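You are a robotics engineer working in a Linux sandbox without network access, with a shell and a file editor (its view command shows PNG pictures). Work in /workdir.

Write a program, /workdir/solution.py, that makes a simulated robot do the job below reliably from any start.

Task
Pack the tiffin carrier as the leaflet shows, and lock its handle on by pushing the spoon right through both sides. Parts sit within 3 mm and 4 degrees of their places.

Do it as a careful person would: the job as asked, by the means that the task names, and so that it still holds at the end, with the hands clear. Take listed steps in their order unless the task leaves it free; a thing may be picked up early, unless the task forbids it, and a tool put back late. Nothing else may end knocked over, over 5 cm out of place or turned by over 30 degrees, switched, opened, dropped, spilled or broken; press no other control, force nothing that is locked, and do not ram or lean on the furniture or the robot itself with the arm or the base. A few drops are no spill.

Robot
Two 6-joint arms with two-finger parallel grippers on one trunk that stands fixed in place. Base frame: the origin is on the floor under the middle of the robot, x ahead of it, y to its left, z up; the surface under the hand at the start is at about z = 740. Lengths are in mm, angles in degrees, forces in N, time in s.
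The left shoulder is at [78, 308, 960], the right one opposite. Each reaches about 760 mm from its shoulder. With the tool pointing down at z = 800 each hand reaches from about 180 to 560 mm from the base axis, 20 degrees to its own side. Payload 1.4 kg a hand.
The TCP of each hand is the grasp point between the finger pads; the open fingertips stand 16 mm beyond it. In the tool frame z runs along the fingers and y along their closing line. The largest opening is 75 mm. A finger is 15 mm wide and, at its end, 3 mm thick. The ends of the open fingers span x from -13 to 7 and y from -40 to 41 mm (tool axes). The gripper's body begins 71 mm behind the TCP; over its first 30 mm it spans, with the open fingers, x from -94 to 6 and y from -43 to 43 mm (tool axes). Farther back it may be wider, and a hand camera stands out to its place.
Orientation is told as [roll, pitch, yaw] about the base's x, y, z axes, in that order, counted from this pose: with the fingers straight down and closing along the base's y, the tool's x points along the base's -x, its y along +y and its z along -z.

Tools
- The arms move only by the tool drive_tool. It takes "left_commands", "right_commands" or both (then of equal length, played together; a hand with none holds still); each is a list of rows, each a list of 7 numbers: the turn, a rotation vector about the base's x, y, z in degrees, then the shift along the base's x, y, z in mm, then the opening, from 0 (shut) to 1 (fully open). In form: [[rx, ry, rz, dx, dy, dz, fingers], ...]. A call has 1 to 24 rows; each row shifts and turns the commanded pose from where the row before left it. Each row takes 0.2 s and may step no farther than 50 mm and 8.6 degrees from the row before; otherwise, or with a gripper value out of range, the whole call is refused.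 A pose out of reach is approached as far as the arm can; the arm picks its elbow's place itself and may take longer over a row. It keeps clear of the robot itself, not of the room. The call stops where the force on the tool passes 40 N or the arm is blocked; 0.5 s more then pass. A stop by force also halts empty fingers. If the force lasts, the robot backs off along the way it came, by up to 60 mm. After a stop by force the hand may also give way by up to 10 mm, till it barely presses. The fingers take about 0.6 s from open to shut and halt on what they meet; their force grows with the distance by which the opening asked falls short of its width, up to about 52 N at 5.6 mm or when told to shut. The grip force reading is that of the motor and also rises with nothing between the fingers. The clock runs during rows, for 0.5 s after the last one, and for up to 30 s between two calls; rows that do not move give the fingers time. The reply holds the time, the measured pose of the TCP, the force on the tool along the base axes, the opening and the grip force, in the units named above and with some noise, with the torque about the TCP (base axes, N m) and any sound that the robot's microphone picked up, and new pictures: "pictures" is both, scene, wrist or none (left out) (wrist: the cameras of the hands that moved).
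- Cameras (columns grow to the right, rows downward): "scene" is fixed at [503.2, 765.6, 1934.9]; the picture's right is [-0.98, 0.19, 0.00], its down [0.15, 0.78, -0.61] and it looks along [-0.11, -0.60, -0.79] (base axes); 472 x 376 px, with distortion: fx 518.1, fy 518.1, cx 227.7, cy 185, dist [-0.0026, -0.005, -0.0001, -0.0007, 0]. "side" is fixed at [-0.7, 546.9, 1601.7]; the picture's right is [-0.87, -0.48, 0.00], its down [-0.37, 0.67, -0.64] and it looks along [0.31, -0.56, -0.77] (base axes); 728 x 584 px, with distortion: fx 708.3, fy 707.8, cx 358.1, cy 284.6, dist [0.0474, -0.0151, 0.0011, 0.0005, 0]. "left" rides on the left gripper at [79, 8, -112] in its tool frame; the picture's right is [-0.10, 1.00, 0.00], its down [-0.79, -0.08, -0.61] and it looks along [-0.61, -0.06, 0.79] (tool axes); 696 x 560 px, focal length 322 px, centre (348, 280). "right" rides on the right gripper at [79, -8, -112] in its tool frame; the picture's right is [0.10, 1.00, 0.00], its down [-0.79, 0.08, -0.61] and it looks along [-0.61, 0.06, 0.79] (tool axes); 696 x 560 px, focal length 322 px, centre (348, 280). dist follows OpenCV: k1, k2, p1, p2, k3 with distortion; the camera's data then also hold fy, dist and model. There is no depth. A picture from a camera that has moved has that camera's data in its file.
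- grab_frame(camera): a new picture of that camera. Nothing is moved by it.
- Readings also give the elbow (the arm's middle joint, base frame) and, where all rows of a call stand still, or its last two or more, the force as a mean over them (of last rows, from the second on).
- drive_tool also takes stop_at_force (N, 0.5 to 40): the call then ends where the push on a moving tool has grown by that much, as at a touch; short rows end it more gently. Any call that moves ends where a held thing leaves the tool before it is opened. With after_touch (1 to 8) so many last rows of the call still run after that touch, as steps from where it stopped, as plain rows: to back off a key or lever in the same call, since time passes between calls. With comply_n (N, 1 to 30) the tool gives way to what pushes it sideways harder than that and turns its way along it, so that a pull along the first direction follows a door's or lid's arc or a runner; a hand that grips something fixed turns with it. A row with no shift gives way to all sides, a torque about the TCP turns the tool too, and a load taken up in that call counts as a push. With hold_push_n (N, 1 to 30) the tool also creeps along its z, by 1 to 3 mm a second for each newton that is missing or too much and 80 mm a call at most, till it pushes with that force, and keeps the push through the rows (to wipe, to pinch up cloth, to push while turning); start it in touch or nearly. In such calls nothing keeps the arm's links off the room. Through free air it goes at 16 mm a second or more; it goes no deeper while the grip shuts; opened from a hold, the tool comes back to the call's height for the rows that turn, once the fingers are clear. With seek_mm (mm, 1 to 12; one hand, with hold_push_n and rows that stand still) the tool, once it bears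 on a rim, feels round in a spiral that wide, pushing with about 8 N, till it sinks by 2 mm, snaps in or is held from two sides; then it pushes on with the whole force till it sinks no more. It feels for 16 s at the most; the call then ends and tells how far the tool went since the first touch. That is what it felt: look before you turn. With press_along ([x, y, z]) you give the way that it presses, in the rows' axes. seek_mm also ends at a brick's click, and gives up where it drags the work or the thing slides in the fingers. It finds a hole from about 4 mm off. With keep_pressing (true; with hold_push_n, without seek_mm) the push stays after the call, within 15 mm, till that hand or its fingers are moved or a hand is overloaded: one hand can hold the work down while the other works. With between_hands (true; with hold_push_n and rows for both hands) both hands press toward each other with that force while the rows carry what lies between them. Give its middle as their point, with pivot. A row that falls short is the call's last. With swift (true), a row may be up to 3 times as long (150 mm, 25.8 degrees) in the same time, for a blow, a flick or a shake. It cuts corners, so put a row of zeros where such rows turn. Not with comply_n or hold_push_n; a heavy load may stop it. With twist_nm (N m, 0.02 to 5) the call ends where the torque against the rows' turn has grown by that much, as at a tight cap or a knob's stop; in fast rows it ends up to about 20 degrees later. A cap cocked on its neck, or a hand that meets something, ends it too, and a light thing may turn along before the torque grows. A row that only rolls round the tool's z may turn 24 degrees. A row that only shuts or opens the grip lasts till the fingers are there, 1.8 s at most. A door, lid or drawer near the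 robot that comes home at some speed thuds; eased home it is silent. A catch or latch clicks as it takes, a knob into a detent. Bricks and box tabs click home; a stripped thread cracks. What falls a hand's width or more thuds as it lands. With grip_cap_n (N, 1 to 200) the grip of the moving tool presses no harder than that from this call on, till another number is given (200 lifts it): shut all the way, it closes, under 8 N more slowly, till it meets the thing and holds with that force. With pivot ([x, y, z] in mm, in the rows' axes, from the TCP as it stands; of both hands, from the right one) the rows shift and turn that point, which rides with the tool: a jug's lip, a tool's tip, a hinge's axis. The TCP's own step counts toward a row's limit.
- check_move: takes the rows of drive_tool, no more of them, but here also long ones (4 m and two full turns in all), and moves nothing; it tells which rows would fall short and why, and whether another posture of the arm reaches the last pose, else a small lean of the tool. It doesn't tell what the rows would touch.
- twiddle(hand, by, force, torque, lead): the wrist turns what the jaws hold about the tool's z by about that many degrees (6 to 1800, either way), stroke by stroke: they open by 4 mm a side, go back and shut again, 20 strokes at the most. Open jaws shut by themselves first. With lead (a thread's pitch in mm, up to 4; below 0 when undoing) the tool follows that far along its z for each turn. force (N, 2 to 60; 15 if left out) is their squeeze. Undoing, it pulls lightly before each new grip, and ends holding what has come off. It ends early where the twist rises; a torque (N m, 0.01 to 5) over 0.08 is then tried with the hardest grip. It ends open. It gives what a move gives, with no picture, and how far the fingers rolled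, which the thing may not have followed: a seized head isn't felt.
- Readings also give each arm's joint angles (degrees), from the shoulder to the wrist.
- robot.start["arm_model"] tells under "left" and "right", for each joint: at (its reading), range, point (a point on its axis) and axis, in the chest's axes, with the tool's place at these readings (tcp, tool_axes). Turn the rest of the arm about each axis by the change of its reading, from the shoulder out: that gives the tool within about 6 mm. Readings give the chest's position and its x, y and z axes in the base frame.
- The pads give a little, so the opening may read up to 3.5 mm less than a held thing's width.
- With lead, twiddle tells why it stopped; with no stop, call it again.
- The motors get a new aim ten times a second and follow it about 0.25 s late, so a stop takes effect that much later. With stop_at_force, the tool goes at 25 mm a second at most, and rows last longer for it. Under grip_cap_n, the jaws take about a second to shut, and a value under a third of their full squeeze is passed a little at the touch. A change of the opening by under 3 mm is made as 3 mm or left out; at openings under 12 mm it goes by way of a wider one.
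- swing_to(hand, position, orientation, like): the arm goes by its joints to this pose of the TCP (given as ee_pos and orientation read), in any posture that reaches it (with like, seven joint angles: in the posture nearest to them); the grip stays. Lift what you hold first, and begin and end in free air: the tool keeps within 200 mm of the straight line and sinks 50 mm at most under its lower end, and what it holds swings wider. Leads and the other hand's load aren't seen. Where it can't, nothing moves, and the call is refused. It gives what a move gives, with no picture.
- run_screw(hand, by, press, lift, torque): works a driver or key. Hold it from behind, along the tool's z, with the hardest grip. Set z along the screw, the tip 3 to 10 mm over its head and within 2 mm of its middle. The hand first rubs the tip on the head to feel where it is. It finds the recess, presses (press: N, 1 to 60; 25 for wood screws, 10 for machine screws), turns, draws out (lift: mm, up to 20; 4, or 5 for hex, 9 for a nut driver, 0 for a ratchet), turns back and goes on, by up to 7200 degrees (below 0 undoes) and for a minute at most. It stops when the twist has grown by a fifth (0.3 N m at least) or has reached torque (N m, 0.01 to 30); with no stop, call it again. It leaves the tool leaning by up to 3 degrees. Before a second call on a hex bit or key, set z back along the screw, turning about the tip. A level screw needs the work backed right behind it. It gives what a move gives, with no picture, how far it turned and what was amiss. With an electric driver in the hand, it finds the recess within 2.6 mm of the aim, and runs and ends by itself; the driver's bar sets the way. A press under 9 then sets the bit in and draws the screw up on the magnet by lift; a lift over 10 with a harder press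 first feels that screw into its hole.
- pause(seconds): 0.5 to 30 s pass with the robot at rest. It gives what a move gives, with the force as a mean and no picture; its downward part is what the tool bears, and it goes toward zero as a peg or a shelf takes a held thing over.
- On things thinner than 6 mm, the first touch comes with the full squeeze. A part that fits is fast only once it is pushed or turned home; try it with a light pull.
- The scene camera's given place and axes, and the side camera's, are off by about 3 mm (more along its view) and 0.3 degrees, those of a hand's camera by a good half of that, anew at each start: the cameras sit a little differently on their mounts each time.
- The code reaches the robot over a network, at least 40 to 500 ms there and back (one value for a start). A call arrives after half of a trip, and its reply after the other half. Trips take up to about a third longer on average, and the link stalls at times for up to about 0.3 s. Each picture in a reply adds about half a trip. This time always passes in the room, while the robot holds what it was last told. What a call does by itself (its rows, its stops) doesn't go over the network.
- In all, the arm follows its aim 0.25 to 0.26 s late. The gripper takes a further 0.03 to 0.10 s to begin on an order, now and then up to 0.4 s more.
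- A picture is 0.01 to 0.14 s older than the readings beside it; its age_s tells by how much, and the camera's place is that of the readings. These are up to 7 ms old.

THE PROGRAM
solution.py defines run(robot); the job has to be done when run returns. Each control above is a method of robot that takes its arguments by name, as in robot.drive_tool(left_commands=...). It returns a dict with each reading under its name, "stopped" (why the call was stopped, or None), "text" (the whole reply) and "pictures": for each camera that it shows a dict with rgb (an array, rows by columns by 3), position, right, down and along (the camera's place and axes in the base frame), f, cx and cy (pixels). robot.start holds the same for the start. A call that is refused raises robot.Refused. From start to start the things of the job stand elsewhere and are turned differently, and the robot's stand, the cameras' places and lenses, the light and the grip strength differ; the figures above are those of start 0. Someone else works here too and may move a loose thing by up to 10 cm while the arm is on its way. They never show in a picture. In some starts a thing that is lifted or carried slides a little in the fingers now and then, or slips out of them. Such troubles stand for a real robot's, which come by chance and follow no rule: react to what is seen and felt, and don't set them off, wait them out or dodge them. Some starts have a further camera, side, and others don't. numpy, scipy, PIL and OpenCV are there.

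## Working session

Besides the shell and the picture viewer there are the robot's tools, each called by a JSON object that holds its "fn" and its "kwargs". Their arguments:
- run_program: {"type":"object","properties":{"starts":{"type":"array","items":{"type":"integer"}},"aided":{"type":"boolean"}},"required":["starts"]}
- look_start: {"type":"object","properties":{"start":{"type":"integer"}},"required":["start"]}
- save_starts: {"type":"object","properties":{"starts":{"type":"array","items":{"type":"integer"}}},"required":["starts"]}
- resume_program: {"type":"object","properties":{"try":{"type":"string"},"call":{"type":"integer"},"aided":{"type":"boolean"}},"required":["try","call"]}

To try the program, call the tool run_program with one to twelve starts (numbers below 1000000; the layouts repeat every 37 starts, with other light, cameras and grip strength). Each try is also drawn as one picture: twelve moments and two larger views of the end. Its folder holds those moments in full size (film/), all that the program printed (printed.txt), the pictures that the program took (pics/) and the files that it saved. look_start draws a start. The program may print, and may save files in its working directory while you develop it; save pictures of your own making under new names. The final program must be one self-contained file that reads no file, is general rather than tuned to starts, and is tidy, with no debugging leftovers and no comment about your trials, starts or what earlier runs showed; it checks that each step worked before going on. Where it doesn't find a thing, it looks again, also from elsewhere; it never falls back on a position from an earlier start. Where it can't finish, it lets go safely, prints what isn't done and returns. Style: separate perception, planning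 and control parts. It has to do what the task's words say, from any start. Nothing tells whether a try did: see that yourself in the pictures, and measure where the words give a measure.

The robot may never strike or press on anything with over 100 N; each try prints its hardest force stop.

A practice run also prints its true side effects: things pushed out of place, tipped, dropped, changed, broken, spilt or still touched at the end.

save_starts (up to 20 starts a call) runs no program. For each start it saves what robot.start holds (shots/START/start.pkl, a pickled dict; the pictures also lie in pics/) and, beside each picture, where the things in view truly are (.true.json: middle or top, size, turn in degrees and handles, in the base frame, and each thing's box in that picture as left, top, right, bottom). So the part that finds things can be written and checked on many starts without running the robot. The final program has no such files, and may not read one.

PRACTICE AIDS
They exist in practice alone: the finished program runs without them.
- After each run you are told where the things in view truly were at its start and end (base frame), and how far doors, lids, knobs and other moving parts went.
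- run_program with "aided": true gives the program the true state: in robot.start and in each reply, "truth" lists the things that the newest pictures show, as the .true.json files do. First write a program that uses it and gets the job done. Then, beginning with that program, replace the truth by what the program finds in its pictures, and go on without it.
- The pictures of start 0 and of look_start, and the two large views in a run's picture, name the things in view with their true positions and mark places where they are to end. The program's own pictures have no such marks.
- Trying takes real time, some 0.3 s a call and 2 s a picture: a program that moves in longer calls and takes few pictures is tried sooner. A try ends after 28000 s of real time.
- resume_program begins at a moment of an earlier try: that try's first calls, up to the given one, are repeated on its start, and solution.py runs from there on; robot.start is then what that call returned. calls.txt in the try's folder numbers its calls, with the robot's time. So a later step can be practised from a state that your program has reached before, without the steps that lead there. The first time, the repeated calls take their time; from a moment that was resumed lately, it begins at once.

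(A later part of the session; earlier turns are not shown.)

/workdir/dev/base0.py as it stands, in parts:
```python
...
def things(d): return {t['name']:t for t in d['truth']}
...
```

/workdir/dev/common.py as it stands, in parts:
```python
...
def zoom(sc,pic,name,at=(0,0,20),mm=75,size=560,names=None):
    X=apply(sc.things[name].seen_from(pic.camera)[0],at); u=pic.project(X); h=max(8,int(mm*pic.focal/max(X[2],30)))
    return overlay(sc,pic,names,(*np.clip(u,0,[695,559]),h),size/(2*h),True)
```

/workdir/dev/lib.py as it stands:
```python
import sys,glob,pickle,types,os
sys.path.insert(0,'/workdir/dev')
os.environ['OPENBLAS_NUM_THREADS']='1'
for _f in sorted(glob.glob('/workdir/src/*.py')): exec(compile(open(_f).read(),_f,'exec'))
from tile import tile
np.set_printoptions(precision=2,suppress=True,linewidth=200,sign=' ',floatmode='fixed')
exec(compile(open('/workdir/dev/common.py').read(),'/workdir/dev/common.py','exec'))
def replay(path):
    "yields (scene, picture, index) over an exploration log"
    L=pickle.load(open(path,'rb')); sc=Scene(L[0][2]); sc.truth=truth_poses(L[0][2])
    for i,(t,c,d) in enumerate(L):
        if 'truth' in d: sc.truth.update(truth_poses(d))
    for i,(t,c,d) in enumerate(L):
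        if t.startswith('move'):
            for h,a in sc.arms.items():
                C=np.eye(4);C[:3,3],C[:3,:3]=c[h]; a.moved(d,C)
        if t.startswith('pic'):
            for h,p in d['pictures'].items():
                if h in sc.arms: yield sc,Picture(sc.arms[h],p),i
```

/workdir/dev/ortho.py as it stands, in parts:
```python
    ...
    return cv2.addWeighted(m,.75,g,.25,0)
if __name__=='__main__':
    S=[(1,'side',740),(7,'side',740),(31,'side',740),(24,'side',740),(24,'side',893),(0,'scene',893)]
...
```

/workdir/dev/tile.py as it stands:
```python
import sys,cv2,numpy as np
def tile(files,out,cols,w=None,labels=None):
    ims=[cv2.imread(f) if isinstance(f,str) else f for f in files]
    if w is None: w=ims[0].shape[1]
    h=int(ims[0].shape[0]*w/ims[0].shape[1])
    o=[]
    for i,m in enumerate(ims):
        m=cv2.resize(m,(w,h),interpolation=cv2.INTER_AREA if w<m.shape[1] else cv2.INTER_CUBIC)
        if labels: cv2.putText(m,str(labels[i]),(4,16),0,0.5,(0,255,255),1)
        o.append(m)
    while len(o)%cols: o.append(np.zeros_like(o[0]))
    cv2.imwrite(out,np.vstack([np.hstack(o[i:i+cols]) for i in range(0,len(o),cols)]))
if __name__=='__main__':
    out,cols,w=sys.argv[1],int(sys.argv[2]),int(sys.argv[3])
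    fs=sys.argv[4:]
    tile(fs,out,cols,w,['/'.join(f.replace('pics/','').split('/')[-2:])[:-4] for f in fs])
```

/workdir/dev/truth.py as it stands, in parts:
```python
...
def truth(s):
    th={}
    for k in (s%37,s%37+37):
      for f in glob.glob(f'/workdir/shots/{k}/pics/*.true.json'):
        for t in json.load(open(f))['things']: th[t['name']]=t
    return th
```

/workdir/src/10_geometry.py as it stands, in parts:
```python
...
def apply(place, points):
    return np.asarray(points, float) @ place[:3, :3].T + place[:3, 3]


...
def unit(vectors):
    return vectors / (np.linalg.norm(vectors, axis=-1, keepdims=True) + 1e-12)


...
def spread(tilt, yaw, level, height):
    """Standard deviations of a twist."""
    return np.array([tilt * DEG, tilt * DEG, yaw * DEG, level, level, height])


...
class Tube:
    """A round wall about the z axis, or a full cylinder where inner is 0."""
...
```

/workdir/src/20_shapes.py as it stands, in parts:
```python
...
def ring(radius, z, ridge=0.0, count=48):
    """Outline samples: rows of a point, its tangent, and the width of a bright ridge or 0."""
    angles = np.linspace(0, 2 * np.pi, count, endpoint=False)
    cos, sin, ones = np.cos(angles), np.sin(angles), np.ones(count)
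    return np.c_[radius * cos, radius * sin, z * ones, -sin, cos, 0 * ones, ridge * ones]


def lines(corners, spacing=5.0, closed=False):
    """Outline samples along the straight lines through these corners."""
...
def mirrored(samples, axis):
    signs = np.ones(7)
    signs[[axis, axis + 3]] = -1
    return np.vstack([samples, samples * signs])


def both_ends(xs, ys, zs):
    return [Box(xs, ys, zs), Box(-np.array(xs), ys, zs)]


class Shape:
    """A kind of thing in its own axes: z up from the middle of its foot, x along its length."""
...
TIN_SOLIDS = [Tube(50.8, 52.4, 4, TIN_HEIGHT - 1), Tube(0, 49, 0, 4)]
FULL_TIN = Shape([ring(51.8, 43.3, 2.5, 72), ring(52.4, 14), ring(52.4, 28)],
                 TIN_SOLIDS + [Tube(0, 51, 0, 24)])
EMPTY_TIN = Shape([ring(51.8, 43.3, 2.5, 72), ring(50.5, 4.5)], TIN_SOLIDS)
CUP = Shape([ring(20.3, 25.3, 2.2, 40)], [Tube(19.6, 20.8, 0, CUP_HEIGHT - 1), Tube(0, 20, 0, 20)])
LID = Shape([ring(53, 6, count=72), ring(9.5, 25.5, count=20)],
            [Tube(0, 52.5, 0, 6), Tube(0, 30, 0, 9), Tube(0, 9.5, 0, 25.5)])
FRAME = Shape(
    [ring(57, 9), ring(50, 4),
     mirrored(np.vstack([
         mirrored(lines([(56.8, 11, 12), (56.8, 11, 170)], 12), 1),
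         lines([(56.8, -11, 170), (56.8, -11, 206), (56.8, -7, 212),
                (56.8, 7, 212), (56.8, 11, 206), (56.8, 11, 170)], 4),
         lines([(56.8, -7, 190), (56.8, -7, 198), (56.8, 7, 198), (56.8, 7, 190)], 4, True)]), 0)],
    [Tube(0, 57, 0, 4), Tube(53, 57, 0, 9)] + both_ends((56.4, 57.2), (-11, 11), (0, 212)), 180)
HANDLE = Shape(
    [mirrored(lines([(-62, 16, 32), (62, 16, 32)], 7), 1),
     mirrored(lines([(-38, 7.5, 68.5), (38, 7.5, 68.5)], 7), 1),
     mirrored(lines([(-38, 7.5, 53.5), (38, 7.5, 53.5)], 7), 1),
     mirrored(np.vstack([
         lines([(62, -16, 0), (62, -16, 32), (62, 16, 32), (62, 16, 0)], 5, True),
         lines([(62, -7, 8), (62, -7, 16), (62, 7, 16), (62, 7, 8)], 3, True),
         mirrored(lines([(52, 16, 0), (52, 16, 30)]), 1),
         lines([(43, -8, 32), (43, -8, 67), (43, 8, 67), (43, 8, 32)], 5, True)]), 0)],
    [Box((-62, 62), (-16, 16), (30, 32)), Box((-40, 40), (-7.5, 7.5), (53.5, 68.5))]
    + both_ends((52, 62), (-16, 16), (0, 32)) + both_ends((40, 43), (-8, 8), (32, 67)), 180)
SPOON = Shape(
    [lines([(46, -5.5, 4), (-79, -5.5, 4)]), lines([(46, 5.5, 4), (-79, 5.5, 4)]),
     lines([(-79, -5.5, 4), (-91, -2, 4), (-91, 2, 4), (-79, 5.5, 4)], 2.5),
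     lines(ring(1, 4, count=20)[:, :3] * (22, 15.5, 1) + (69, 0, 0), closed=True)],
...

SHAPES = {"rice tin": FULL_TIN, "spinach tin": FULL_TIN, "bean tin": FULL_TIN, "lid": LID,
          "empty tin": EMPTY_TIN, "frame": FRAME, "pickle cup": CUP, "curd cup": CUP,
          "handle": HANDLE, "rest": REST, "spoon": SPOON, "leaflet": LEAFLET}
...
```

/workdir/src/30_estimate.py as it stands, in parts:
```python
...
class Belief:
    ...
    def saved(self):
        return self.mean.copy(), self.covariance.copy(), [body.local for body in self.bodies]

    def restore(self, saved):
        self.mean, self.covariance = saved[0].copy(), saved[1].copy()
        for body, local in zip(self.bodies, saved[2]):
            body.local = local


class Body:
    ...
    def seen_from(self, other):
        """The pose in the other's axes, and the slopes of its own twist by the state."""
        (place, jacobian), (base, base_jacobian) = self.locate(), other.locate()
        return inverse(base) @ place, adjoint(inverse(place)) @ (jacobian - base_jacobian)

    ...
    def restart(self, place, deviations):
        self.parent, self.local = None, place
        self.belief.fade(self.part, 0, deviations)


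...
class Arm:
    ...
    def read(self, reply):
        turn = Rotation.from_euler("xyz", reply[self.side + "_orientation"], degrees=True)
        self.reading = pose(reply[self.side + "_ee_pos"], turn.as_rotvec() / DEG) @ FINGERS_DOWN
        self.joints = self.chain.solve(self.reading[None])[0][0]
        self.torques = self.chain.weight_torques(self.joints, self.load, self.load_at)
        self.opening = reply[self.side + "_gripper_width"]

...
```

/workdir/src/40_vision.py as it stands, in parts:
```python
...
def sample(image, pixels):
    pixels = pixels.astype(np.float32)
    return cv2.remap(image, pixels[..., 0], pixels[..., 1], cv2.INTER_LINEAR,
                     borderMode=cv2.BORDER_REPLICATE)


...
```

```bash
cd /workdir && cat > dev/met0.py <<'E'
from lib import *
# truth-initialised tracking over the exploration runs; keeps the camera poses for metrology
if len(sys.argv)<2: FULL_TIN.outline=EMPTY_TIN.outline=FULL_TIN.outline[:72]
out=[]
for path in ['runs/005_start4/log.pkl']+sorted(glob.glob('runs/006_*/log.pkl')):
  first=True
  for sc,pic,i in replay(path):
    if first:
        for n,t in sc.things.items(): t.restart(sc.truth[n],spread(.05,.3,.3,.1)); t.found=True
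        first=False
    r={}
    for n in ['rice tin','spinach tin','bean tin','empty tin','pickle cup','curd cup']+sys.argv[1:]:
        s=sc.belief.saved(); r[n]=sc.fit(pic,sc.things[n]) or 0
        if r[n]<(.5 if n[-3:] in('tin','cup') else .3): sc.belief.restore(s)
    if sum(v>.55 for v in r.values())>=(1 if '005' in path else 2):
        out.append(dict(path=path,i=i,rgb=pic.rgb,free=pic.free,rel={n:t.seen_from(pic.camera)[0] for n,t in sc.things.items()},n=sum(v>.55 for v in r.values())))
print(len(out)); pickle.dump(out,open('dev/met.pkl','wb'))
E
python3 dev/met0.py
cat > dev/met1.py <<'E'
from lib import *
M=pickle.load(open('dev/met.pkl','rb'))
def pr(X): return X[...,:2]/np.maximum(X[...,2:],1)*321.7+[347.5,279.5]
def tomo(names,gen,A,B,maxd=330,res=.25,ridge=False):
    "gen(a,b) yields (points grid, tangent); mean edge strength over pictures"
    a,b=np.meshgrid(np.arange(*A,res),np.arange(*B,res)[::-1]); S=np.zeros(a.shape);W=S+1e-9
    for m in M:
        if 'g' not in m or True:
            g=None
        for n in names:
            T=m['rel'][n]
            for P,t in gen(a,b):
                X=apply(T,P); c=X[X.shape[0]//2,X.shape[1]//2]
                if not 30<c[2]<maxd: continue
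                u0=pr(c)
                if not(0<u0[0]<696 and 0<u0[1]<420): continue
                if g is None: g=cv2.GaussianBlur(np.sqrt(m['rgb'].astype('f4')/255),(0,0),.5)
                u=pr(X); nn=unit((pr(c+T[:3,:3]@t)-u0)[::-1]*[1,-1])
                e=np.linalg.norm(sample(g,u+.6*nn)-sample(g,u-.6*nn),axis=-1)
                if ridge: e=np.maximum(0,sample(g,u).min(-1)-(sample(g,u+2.5*nn).min(-1)+sample(g,u-2.5*nn).min(-1))/2)*.5
                w=sample(m['free'],u)*(200/c[2])**2; S+=w*e/(e+.08);W+=w
    S/=W; k=max(1,int(560/max(S.shape)))
    pk=np.argwhere((S>=cv2.dilate(S,np.ones((9,9))))&(S>np.percentile(S,80)))
    pk=sorted(pk,key=lambda p:-S[tuple(p)])[:9]
    print(names[0],[(float(a[tuple(p)]),float(b[tuple(p)]),round(float(S[tuple(p)]),2)) for p in pk])
    im=cv2.applyColorMap(cv2.resize((np.clip((S-S.min())/np.ptp(S),0,1)**1.5*255).astype('u1'),None,fx=k,fy=k,interpolation=cv2.INTER_CUBIC),cv2.COLORMAP_INFERNO)
    o=np.zeros((560,560,3),'u1'); o[:im.shape[0],:im.shape[1]]=im[:560,:560]
    for v in range(int(np.ceil(A[0]/5))*5,int(A[1]),5): x=int(((v-A[0])/res+.5)*k); cv2.line(o,(x,im.shape[0]-6),(x,im.shape[0]),(0,255,0)); cv2.putText(o,str(v),(x-8,im.shape[0]-10),0,.35,(0,255,0))
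    for v in range(int(np.ceil(B[0]/5))*5,int(B[1]),5): y=int(((b.max()-v)/res+.5)*k); cv2.line(o,(0,y),(6,y),(0,255,0)); cv2.putText(o,str(v),(8,y+4),0,.35,(0,255,0))
    return o
def rings(a,b):
    for t in np.linspace(0,2*np.pi,16,endpoint=False)+.2: yield np.stack([a*np.cos(t),a*np.sin(t),b],-1),np.array([-np.sin(t),np.cos(t),0])
def along(axis,vals,sx=(1,-1),sy=(1,-1)):
    def gen(a,b):
        for v in vals:
            for i in sx:
                for j in sy:
                    c=[a,b]; c.insert(axis,0*a+v); yield np.stack(c,-1)*[i,j,1],np.eye(3)[axis]
    return gen
if __name__=='__main__':
    ims=[tomo(['rice tin','bean tin','spinach tin'],rings,(35,65),(-2,50),260,.4),tomo(['empty tin'],rings,(35,65),(-2,50),res=.4),tomo(['pickle cup','curd cup'],rings,(5,30),(-2,30)),
     tomo(['lid'],rings,(0,56),(-2,30),res=.4),tomo(['frame'],rings,(40,65),(-2,20)),tomo(['rice tin','bean tin','spinach tin'],rings,(47,57),(38,48),260,.1,True)]
    tile(ims,'v/a.png',3,560,['full','empty','cup','lid','frame','rim'])
E
time python3 dev/met1.py
```

```text
149
rice tin [(50.599999999999945, 43.59999999999999, 0.76), (52.999999999999936, 43.19999999999999, 0.74), (52.19999999999994, 16.399999999999995, 0.48), (51.79999999999994, 3.9999999999999982, 0.46), (52.19999999999994, 29.199999999999992, 0.43), (51.39999999999994, -0.8000000000000003, 0.39), (38.19999999999999, 22.799999999999994, 0.38), (36.199999999999996, 29.599999999999994, 0.38), (48.99999999999995, 12.399999999999997, 0.37)]
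empty tin [(52.59999999999994, 43.19999999999999, 0.74), (51.39999999999994, 4.399999999999999, 0.45), (49.79999999999995, 8.799999999999997, 0.41), (45.39999999999996, 20.399999999999995, 0.32), (46.19999999999996, 24.399999999999995, 0.32), (46.19999999999996, 17.199999999999996, 0.31), (46.99999999999996, 27.199999999999992, 0.3), (56.99999999999992, 24.399999999999995, 0.24)]
pickle cup [(21.0, 25.5, 0.75), (19.25, 25.25, 0.75), (17.75, 15.75, 0.42), (20.0, 12.0, 0.39), (6.5, 12.0, 0.39), (20.0, 1.5, 0.39), (9.0, 14.25, 0.38), (12.5, 17.75, 0.37), (12.25, 16.5, 0.37)]
lid [(9.600000000000001, 25.199999999999996, 0.65), (11.200000000000001, 10.399999999999997, 0.57), (52.800000000000004, 6.399999999999999, 0.54), (6.0, -1.6, 0.38), (0.0, 6.399999999999999, 0.34), (16.0, 9.999999999999996, 0.32)]
frame [(56.75, 12.25, 0.59), (51.25, 11.0, 0.57), (50.5, 13.25, 0.56), (50.25, 7.5, 0.55), (49.0, 10.25, 0.52), (52.0, 4.25, 0.51), (54.0, 6.75, 0.48), (57.25, 2.25, 0.46), (56.0, -1.25, 0.46)]
rice tin [(51.70000000000007, 43.10000000000007, 0.62)]
real	0m6.003s
user	0m5.523s
sys	0m0.457s
```

View /workdir/v/a.png

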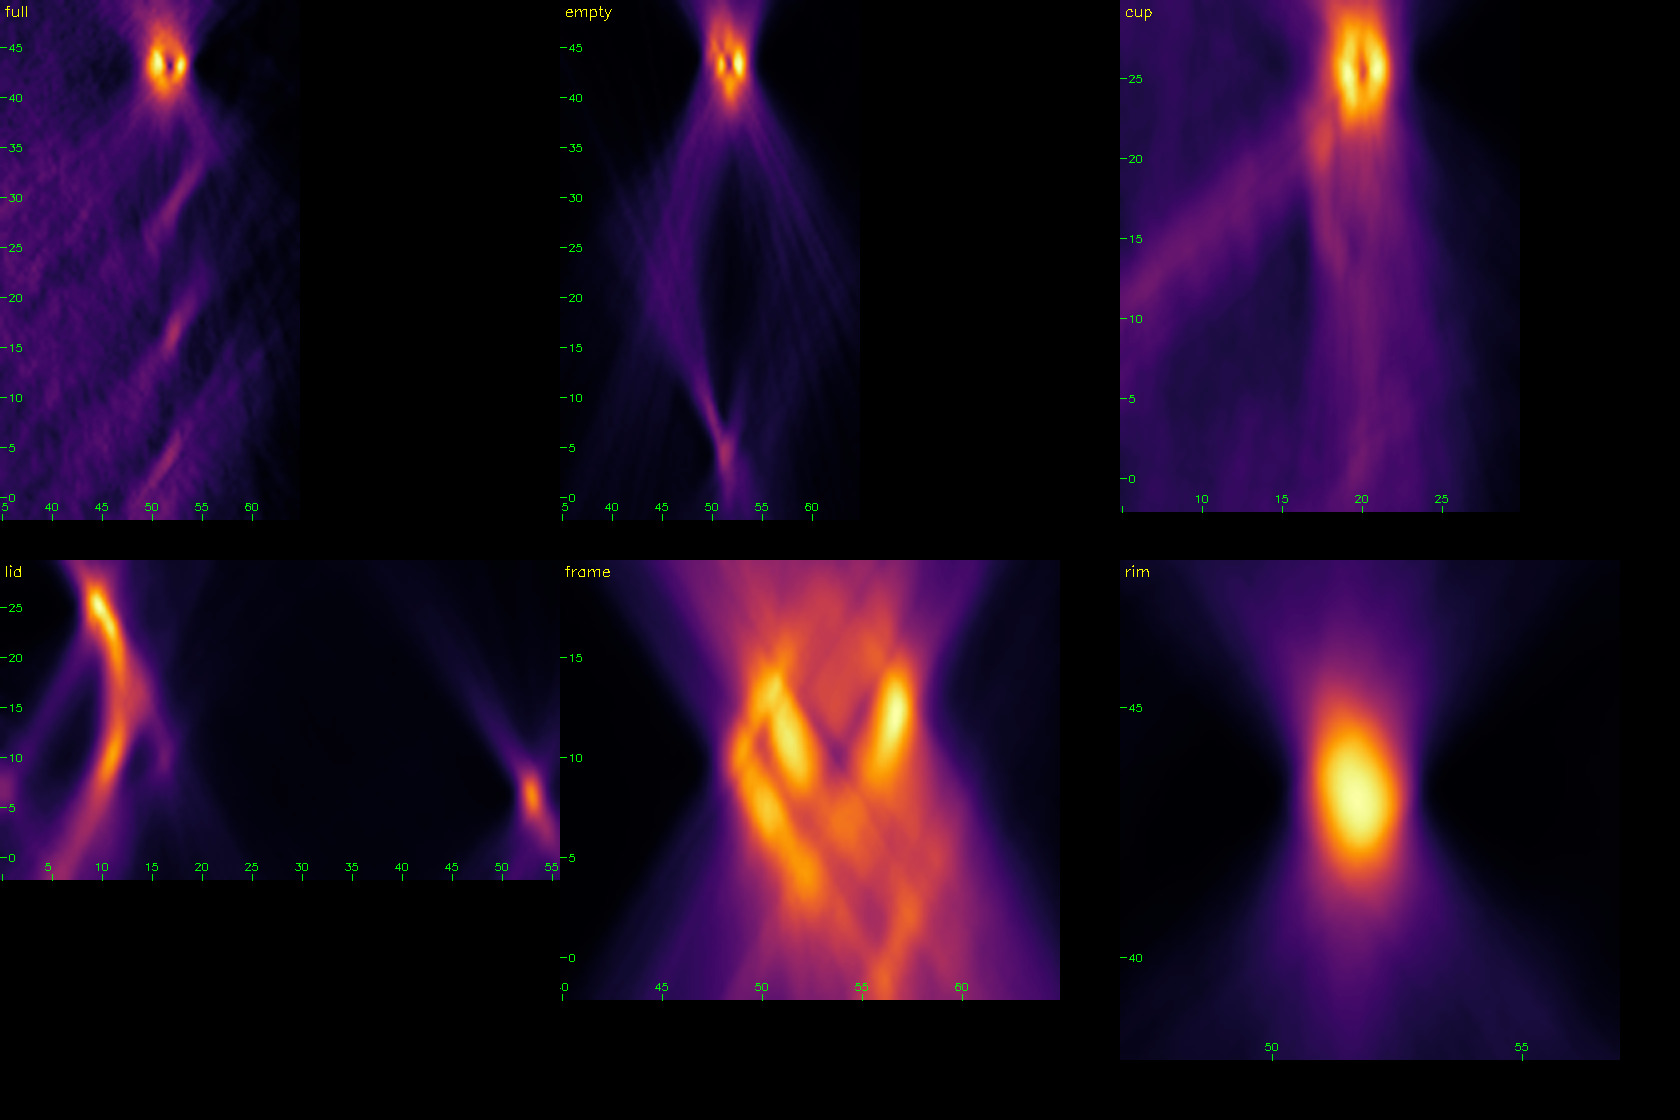

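```bash
cd /workdir && python3 - <<'E'
import re
s=open('src/20_shapes.py').read()
s=s.replace('[ring(51.8, 43.3, 2.5, 72), ring(52.4, 14), ring(52.4, 28)]','[ring(51.7, 43.1, 2.4, 72), ring(52.2, 16.4), ring(52.2, 29)]')
s=s.replace('[ring(51.8, 43.3, 2.5, 72), ring(50.5, 4.5)]','[ring(51.7, 43.1, 2.4, 72), ring(51.2, 4.6)]')
s=s.replace('ring(20.3, 25.3, 2.2, 40)','ring(20.15, 25.3, 2, 40)').replace('ring(53, 6, count=72), ring(9.5, 25.5, count=20)','ring(52.9, 6.3, count=72), ring(10, 25, count=20), ring(11, 10.4, count=20)')
s=s.replace('[ring(57, 9), ring(50, 4),','[ring(56.8, 12), ring(50.3, 7.5),').replace('Tube(0, 57, 0, 4), Tube(53, 57, 0, 9)','Tube(0, 57, 0, 7), Tube(52, 57, 0, 12)')
open('src/20_shapes.py','w').write(s)
E
cat > dev/met2.py <<'E'
from met1 import *
M[:]=[m for m in M if '005' in m['path']]
ims=[tomo(['frame'],along(2,[60,100,140,170,200]),(48,64),(4,20),res=.2),
tomo(['frame'],along(1,[0,3]),(48,64),(180,216),220,res=.2),
tomo(['handle'],along(0,[10,30]),(0,22),(20,75),res=.3),
tomo(['handle'],along(1,[2,5]),(35,68),(-3,75),res=.3),
tomo(['handle'],along(2,[10,13]),(45,68),(0,22),res=.2),
tomo(['rest'],along(0,[10,30]),(0,22),(-3,25),res=.2),
]
tile(ims,'v/a.png',3,560,['upr xy','upr xz','handle yz','handle xz','handle xy','rest yz'])
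E
python3 dev/met2.py
cat > dev/met3.py <<'E'
from lib import *
want=eval(sys.argv[1]); ims=[];lab=[]
first=True
for sc,pic,i in replay('runs/005_start4/log.pkl'):
    if first:
        for n,t in sc.things.items(): t.restart(sc.truth[n],spread(.05,.3,.3,.1)); t.found=True
        first=False
    r={}
    for n in ['rice tin','spinach tin','bean tin','empty tin','pickle cup','curd cup','lid']+sys.argv[2:]:
        s=sc.belief.saved(); r[n]=sc.fit(pic,sc.things[n]) or 0
        if r[n]<.3: sc.belief.restore(s)
    for j,n,at,mm in want:
        if j==i: ims.append(zoom(sc,pic,n,at,mm)); lab.append(f'{i} {n} {r.get(n,0):.2f}')
tile(ims,'v/b.png',3,560,lab)
E
python3 dev/met3.py "[(14,'handle',(45,0,30),45),(8,'handle',(-50,0,30),40),(36,'frame',(57,0,195),28),(40,'spoon',(-65,0,0),40),(40,'spoon',(60,0,0),45),(30,'frame',(0,0,10),70)]" handle frame spoon
```

```text
frame [(57.80000000000014, 12.000000000000007, 0.42), (55.80000000000011, 12.200000000000006, 0.36), (53.80000000000008, 15.20000000000001, 0.25), (55.80000000000011, 19.200000000000014, 0.24), (51.60000000000005, 14.80000000000001, 0.24), (51.60000000000005, 13.200000000000008, 0.24), (57.400000000000134, 19.200000000000014, 0.23), (53.00000000000007, 17.80000000000001, 0.22), (63.800000000000225, 16.00000000000001, 0.22)]
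frame [(57.80000000000014, 212.19999999999817, 0.68), (55.80000000000011, 211.99999999999818, 0.66), (58.00000000000014, 191.39999999999935, 0.64), (56.20000000000012, 190.5999999999994, 0.64), (53.80000000000008, 209.9999999999983, 0.62), (52.00000000000006, 210.59999999999826, 0.6), (61.000000000000185, 192.99999999999926, 0.59), (50.60000000000004, 209.9999999999983, 0.59), (49.40000000000002, 208.79999999999836, 0.58)]
handle [(16.2, 34.400000000000034, 0.59), (7.199999999999999, 68.00000000000011, 0.59), (6.6, 55.10000000000008, 0.44), (9.0, 60.8000000000001, 0.43), (11.7, 58.100000000000094, 0.43), (4.2, 48.50000000000007, 0.4), (6.0, 74.00000000000013, 0.4), (8.4, 74.90000000000013, 0.39), (12.0, 21.500000000000004, 0.38)]
handle [(42.19999999999993, 65.99999999999996, 0.7), (62.29999999999974, 34.49999999999998, 0.59), (39.49999999999996, 68.69999999999996, 0.54), (45.1999999999999, 65.39999999999996, 0.5), (44.59999999999991, 61.19999999999996, 0.38), (45.7999999999999, 69.59999999999995, 0.37), (43.09999999999992, 71.69999999999996, 0.36), (63.79999999999973, 19.799999999999986, 0.36), (44.899999999999906, 34.199999999999974, 0.35)]
handle [(52.0000000000001, 15.8, 0.38), (62.00000000000024, 16.2, 0.34), (50.40000000000008, 20.200000000000003, 0.33), (47.20000000000003, 15.600000000000001, 0.31), (60.200000000000216, 8.6, 0.3), (45.400000000000006, 15.4, 0.3), (58.800000000000196, 15.8, 0.3), (60.200000000000216, 10.0, 0.28), (46.800000000000026, 21.200000000000003, 0.28)]
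rest [(18.400000000000002, 2.400000000000005, 0.63), (16.8, 4.600000000000007, 0.63), (17.8, 6.400000000000009, 0.6), (16.400000000000002, -0.799999999999998, 0.57), (19.400000000000002, 4.200000000000006, 0.57), (4.800000000000001, 24.000000000000025, 0.55), (14.600000000000001, 1.400000000000004, 0.54), (19.8, 10.00000000000001, 0.51), (0.0, 13.800000000000015, 0.5)]
```

View /workdir/v/a.png

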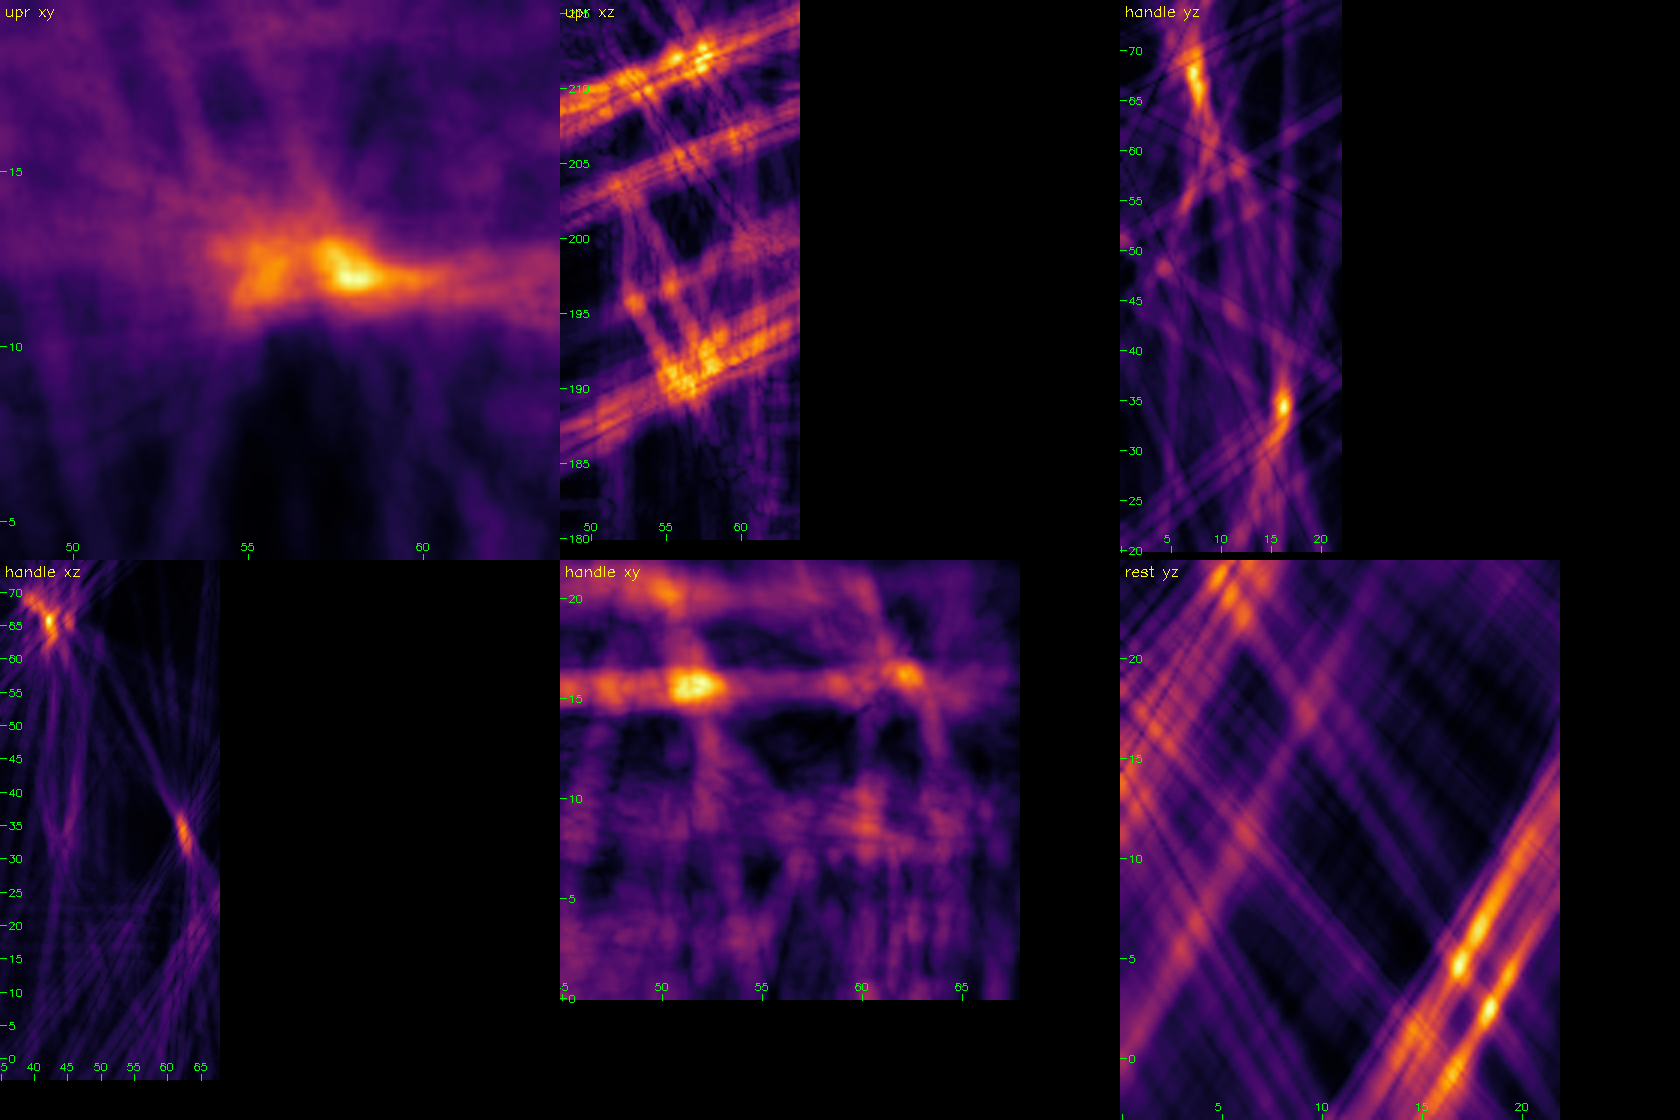

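View /workdir/v/b.png

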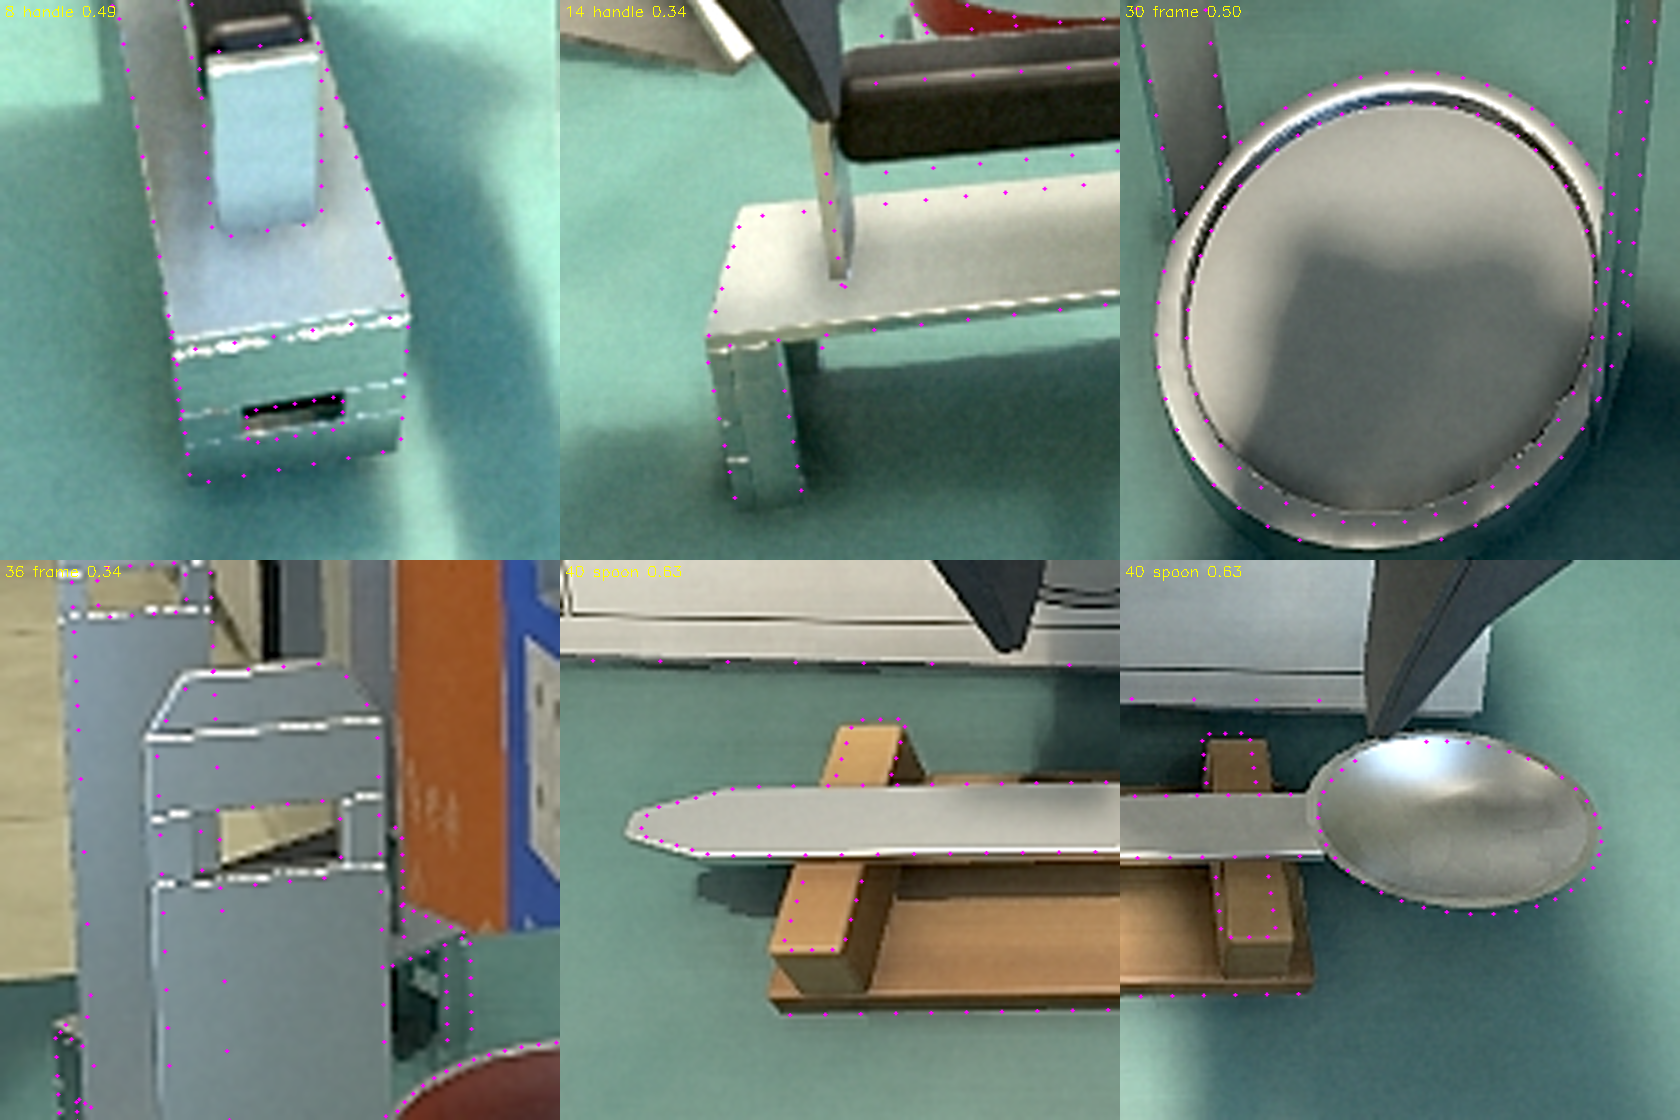

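```bash
cd /workdir && python3 - <<'E'
s=open('src/20_shapes.py').read()
a=s.index('FRAME = Shape('); b=s.index('SPOON = Shape(')
s=s[:a]+'''FRAME = Shape(
    [ring(56.8, 12), ring(50.3, 7.5),
     mirrored(np.vstack([
         mirrored(lines([(57.8, 12, 12), (57.8, 12, 170)], 14), 1),
         mirrored(lines([(56, 12, 12), (56, 12, 205)], 14), 1),
         lines([(57.8, -12, 170), (57.8, -12, 206), (57.8, -8, 212),
                (57.8, 8, 212), (57.8, 12, 206), (57.8, 12, 170)], 5),
         lines([(57.8, -7.5, 190.5), (57.8, -7.5, 198), (57.8, 7.5, 198), (57.8, 7.5, 190.5)],
               4, True)]), 0)],
    [Tube(0, 57, 0, 7), Tube(51, 57, 0, 12)] + both_ends((56, 58), (-12, 12), (0, 210)), 180)
HANDLE = Shape(
    [mirrored(lines([(-62, 16, 34), (62, 16, 34)], 7), 1),
     mirrored(lines([(-38, 7.5, 68.3), (38, 7.5, 68.3)], 7), 1),
     mirrored(lines([(-38, 7.5, 55.7), (38, 7.5, 55.7)], 7), 1),
     mirrored(np.vstack([
         lines([(62, -16, 0), (62, -16, 34), (62, 16, 34), (62, 16, 0)], 5, True),
         lines([(62, -7.5, 10.5), (62, -7.5, 18), (62, 7.5, 18), (62, 7.5, 10.5)], 3, True),
         mirrored(lines([(52, 16, 0), (52, 16, 32)]), 1),
         lines([(45, -7, 34), (45, -7, 66), (45, 7, 66), (45, 7, 34)], 5, True)]), 0)],
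    [Box((-62, 62), (-16, 16), (32, 34)), Box((-42, 42), (-7.5, 7.5), (55.7, 68.3))]
    + both_ends((52, 62), (-16, 16), (0, 34)) + both_ends((42, 45), (-7, 7), (32, 66)), 180)
'''+s[b:]
open('src/20_shapes.py','w').write(s)
E
python3 dev/met0.py lid handle frame
cat > dev/met4.py <<'E'
from met1 import *
def rect(m,name,axis,v,A,B,size=560):
    res=max(A[1]-A[0],B[1]-B[0])/size
    a,b=np.meshgrid(np.arange(*A,res),np.arange(*B,res)[::-1]); c=[a,b]; c.insert(axis,0*a+v)
    u=pr(apply(m['rel'][name],np.stack(c,-1))).astype('f4')
    im=cv2.remap(m['rgb'][...,::-1].copy(),u[...,0],u[...,1],cv2.INTER_CUBIC)
    lo,hi=np.percentile(im,[0.2,99]); im=(np.clip((im-lo)/(hi-lo+1),0,1)**0.8*255).astype(np.uint8)
    g=im.copy()
    for v in range(int(np.ceil(A[0]/5))*5,int(A[1]),5): x=int((v-A[0])/res); cv2.line(g,(x,0),(x,im.shape[0]),(0,0,255)); cv2.putText(im,str(v),(x-8,im.shape[0]-5),0,.35,(0,255,255))
    for v in range(int(np.ceil(B[0]/5))*5,int(B[1]),5): y=int((b.max()-v)/res); cv2.line(g,(0,y),(im.shape[1],y),(0,0,255)); cv2.putText(im,str(v),(2,y+4),0,.35,(0,255,255))
    o=np.zeros((size,size,3),'u1'); im=cv2.addWeighted(im,.75,g,.25,0)[:size,:size]; o[:im.shape[0],:im.shape[1]]=im; return o
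if __name__=='__main__':
    D={m['i']:m for m in M if '005' in m['path']}; print(list(D))
    ims=[rect(D[25],'frame',0,-58,(-20,20),(178,218)),rect(D[34],'frame',0,58,(-20,20),(178,218)),rect(D[8],'handle',0,-62,(-21,21),(-3,39)),
    rect(D[40],'spoon',2,4,(-100,-40),(-30,30)),rect(D[40],'spoon',2,6,(35,95),(-30,30)),rect(D[14],'handle',1,16,(28,70),(-3,39))]
    tile(ims,'v/a.png',3,560)
E
python3 dev/met4.py
```

```text
161
[2, 4, 6, 8, 10, 12, 14, 16, 23, 25, 28, 30, 32, 34, 36, 38, 40, 42]
```

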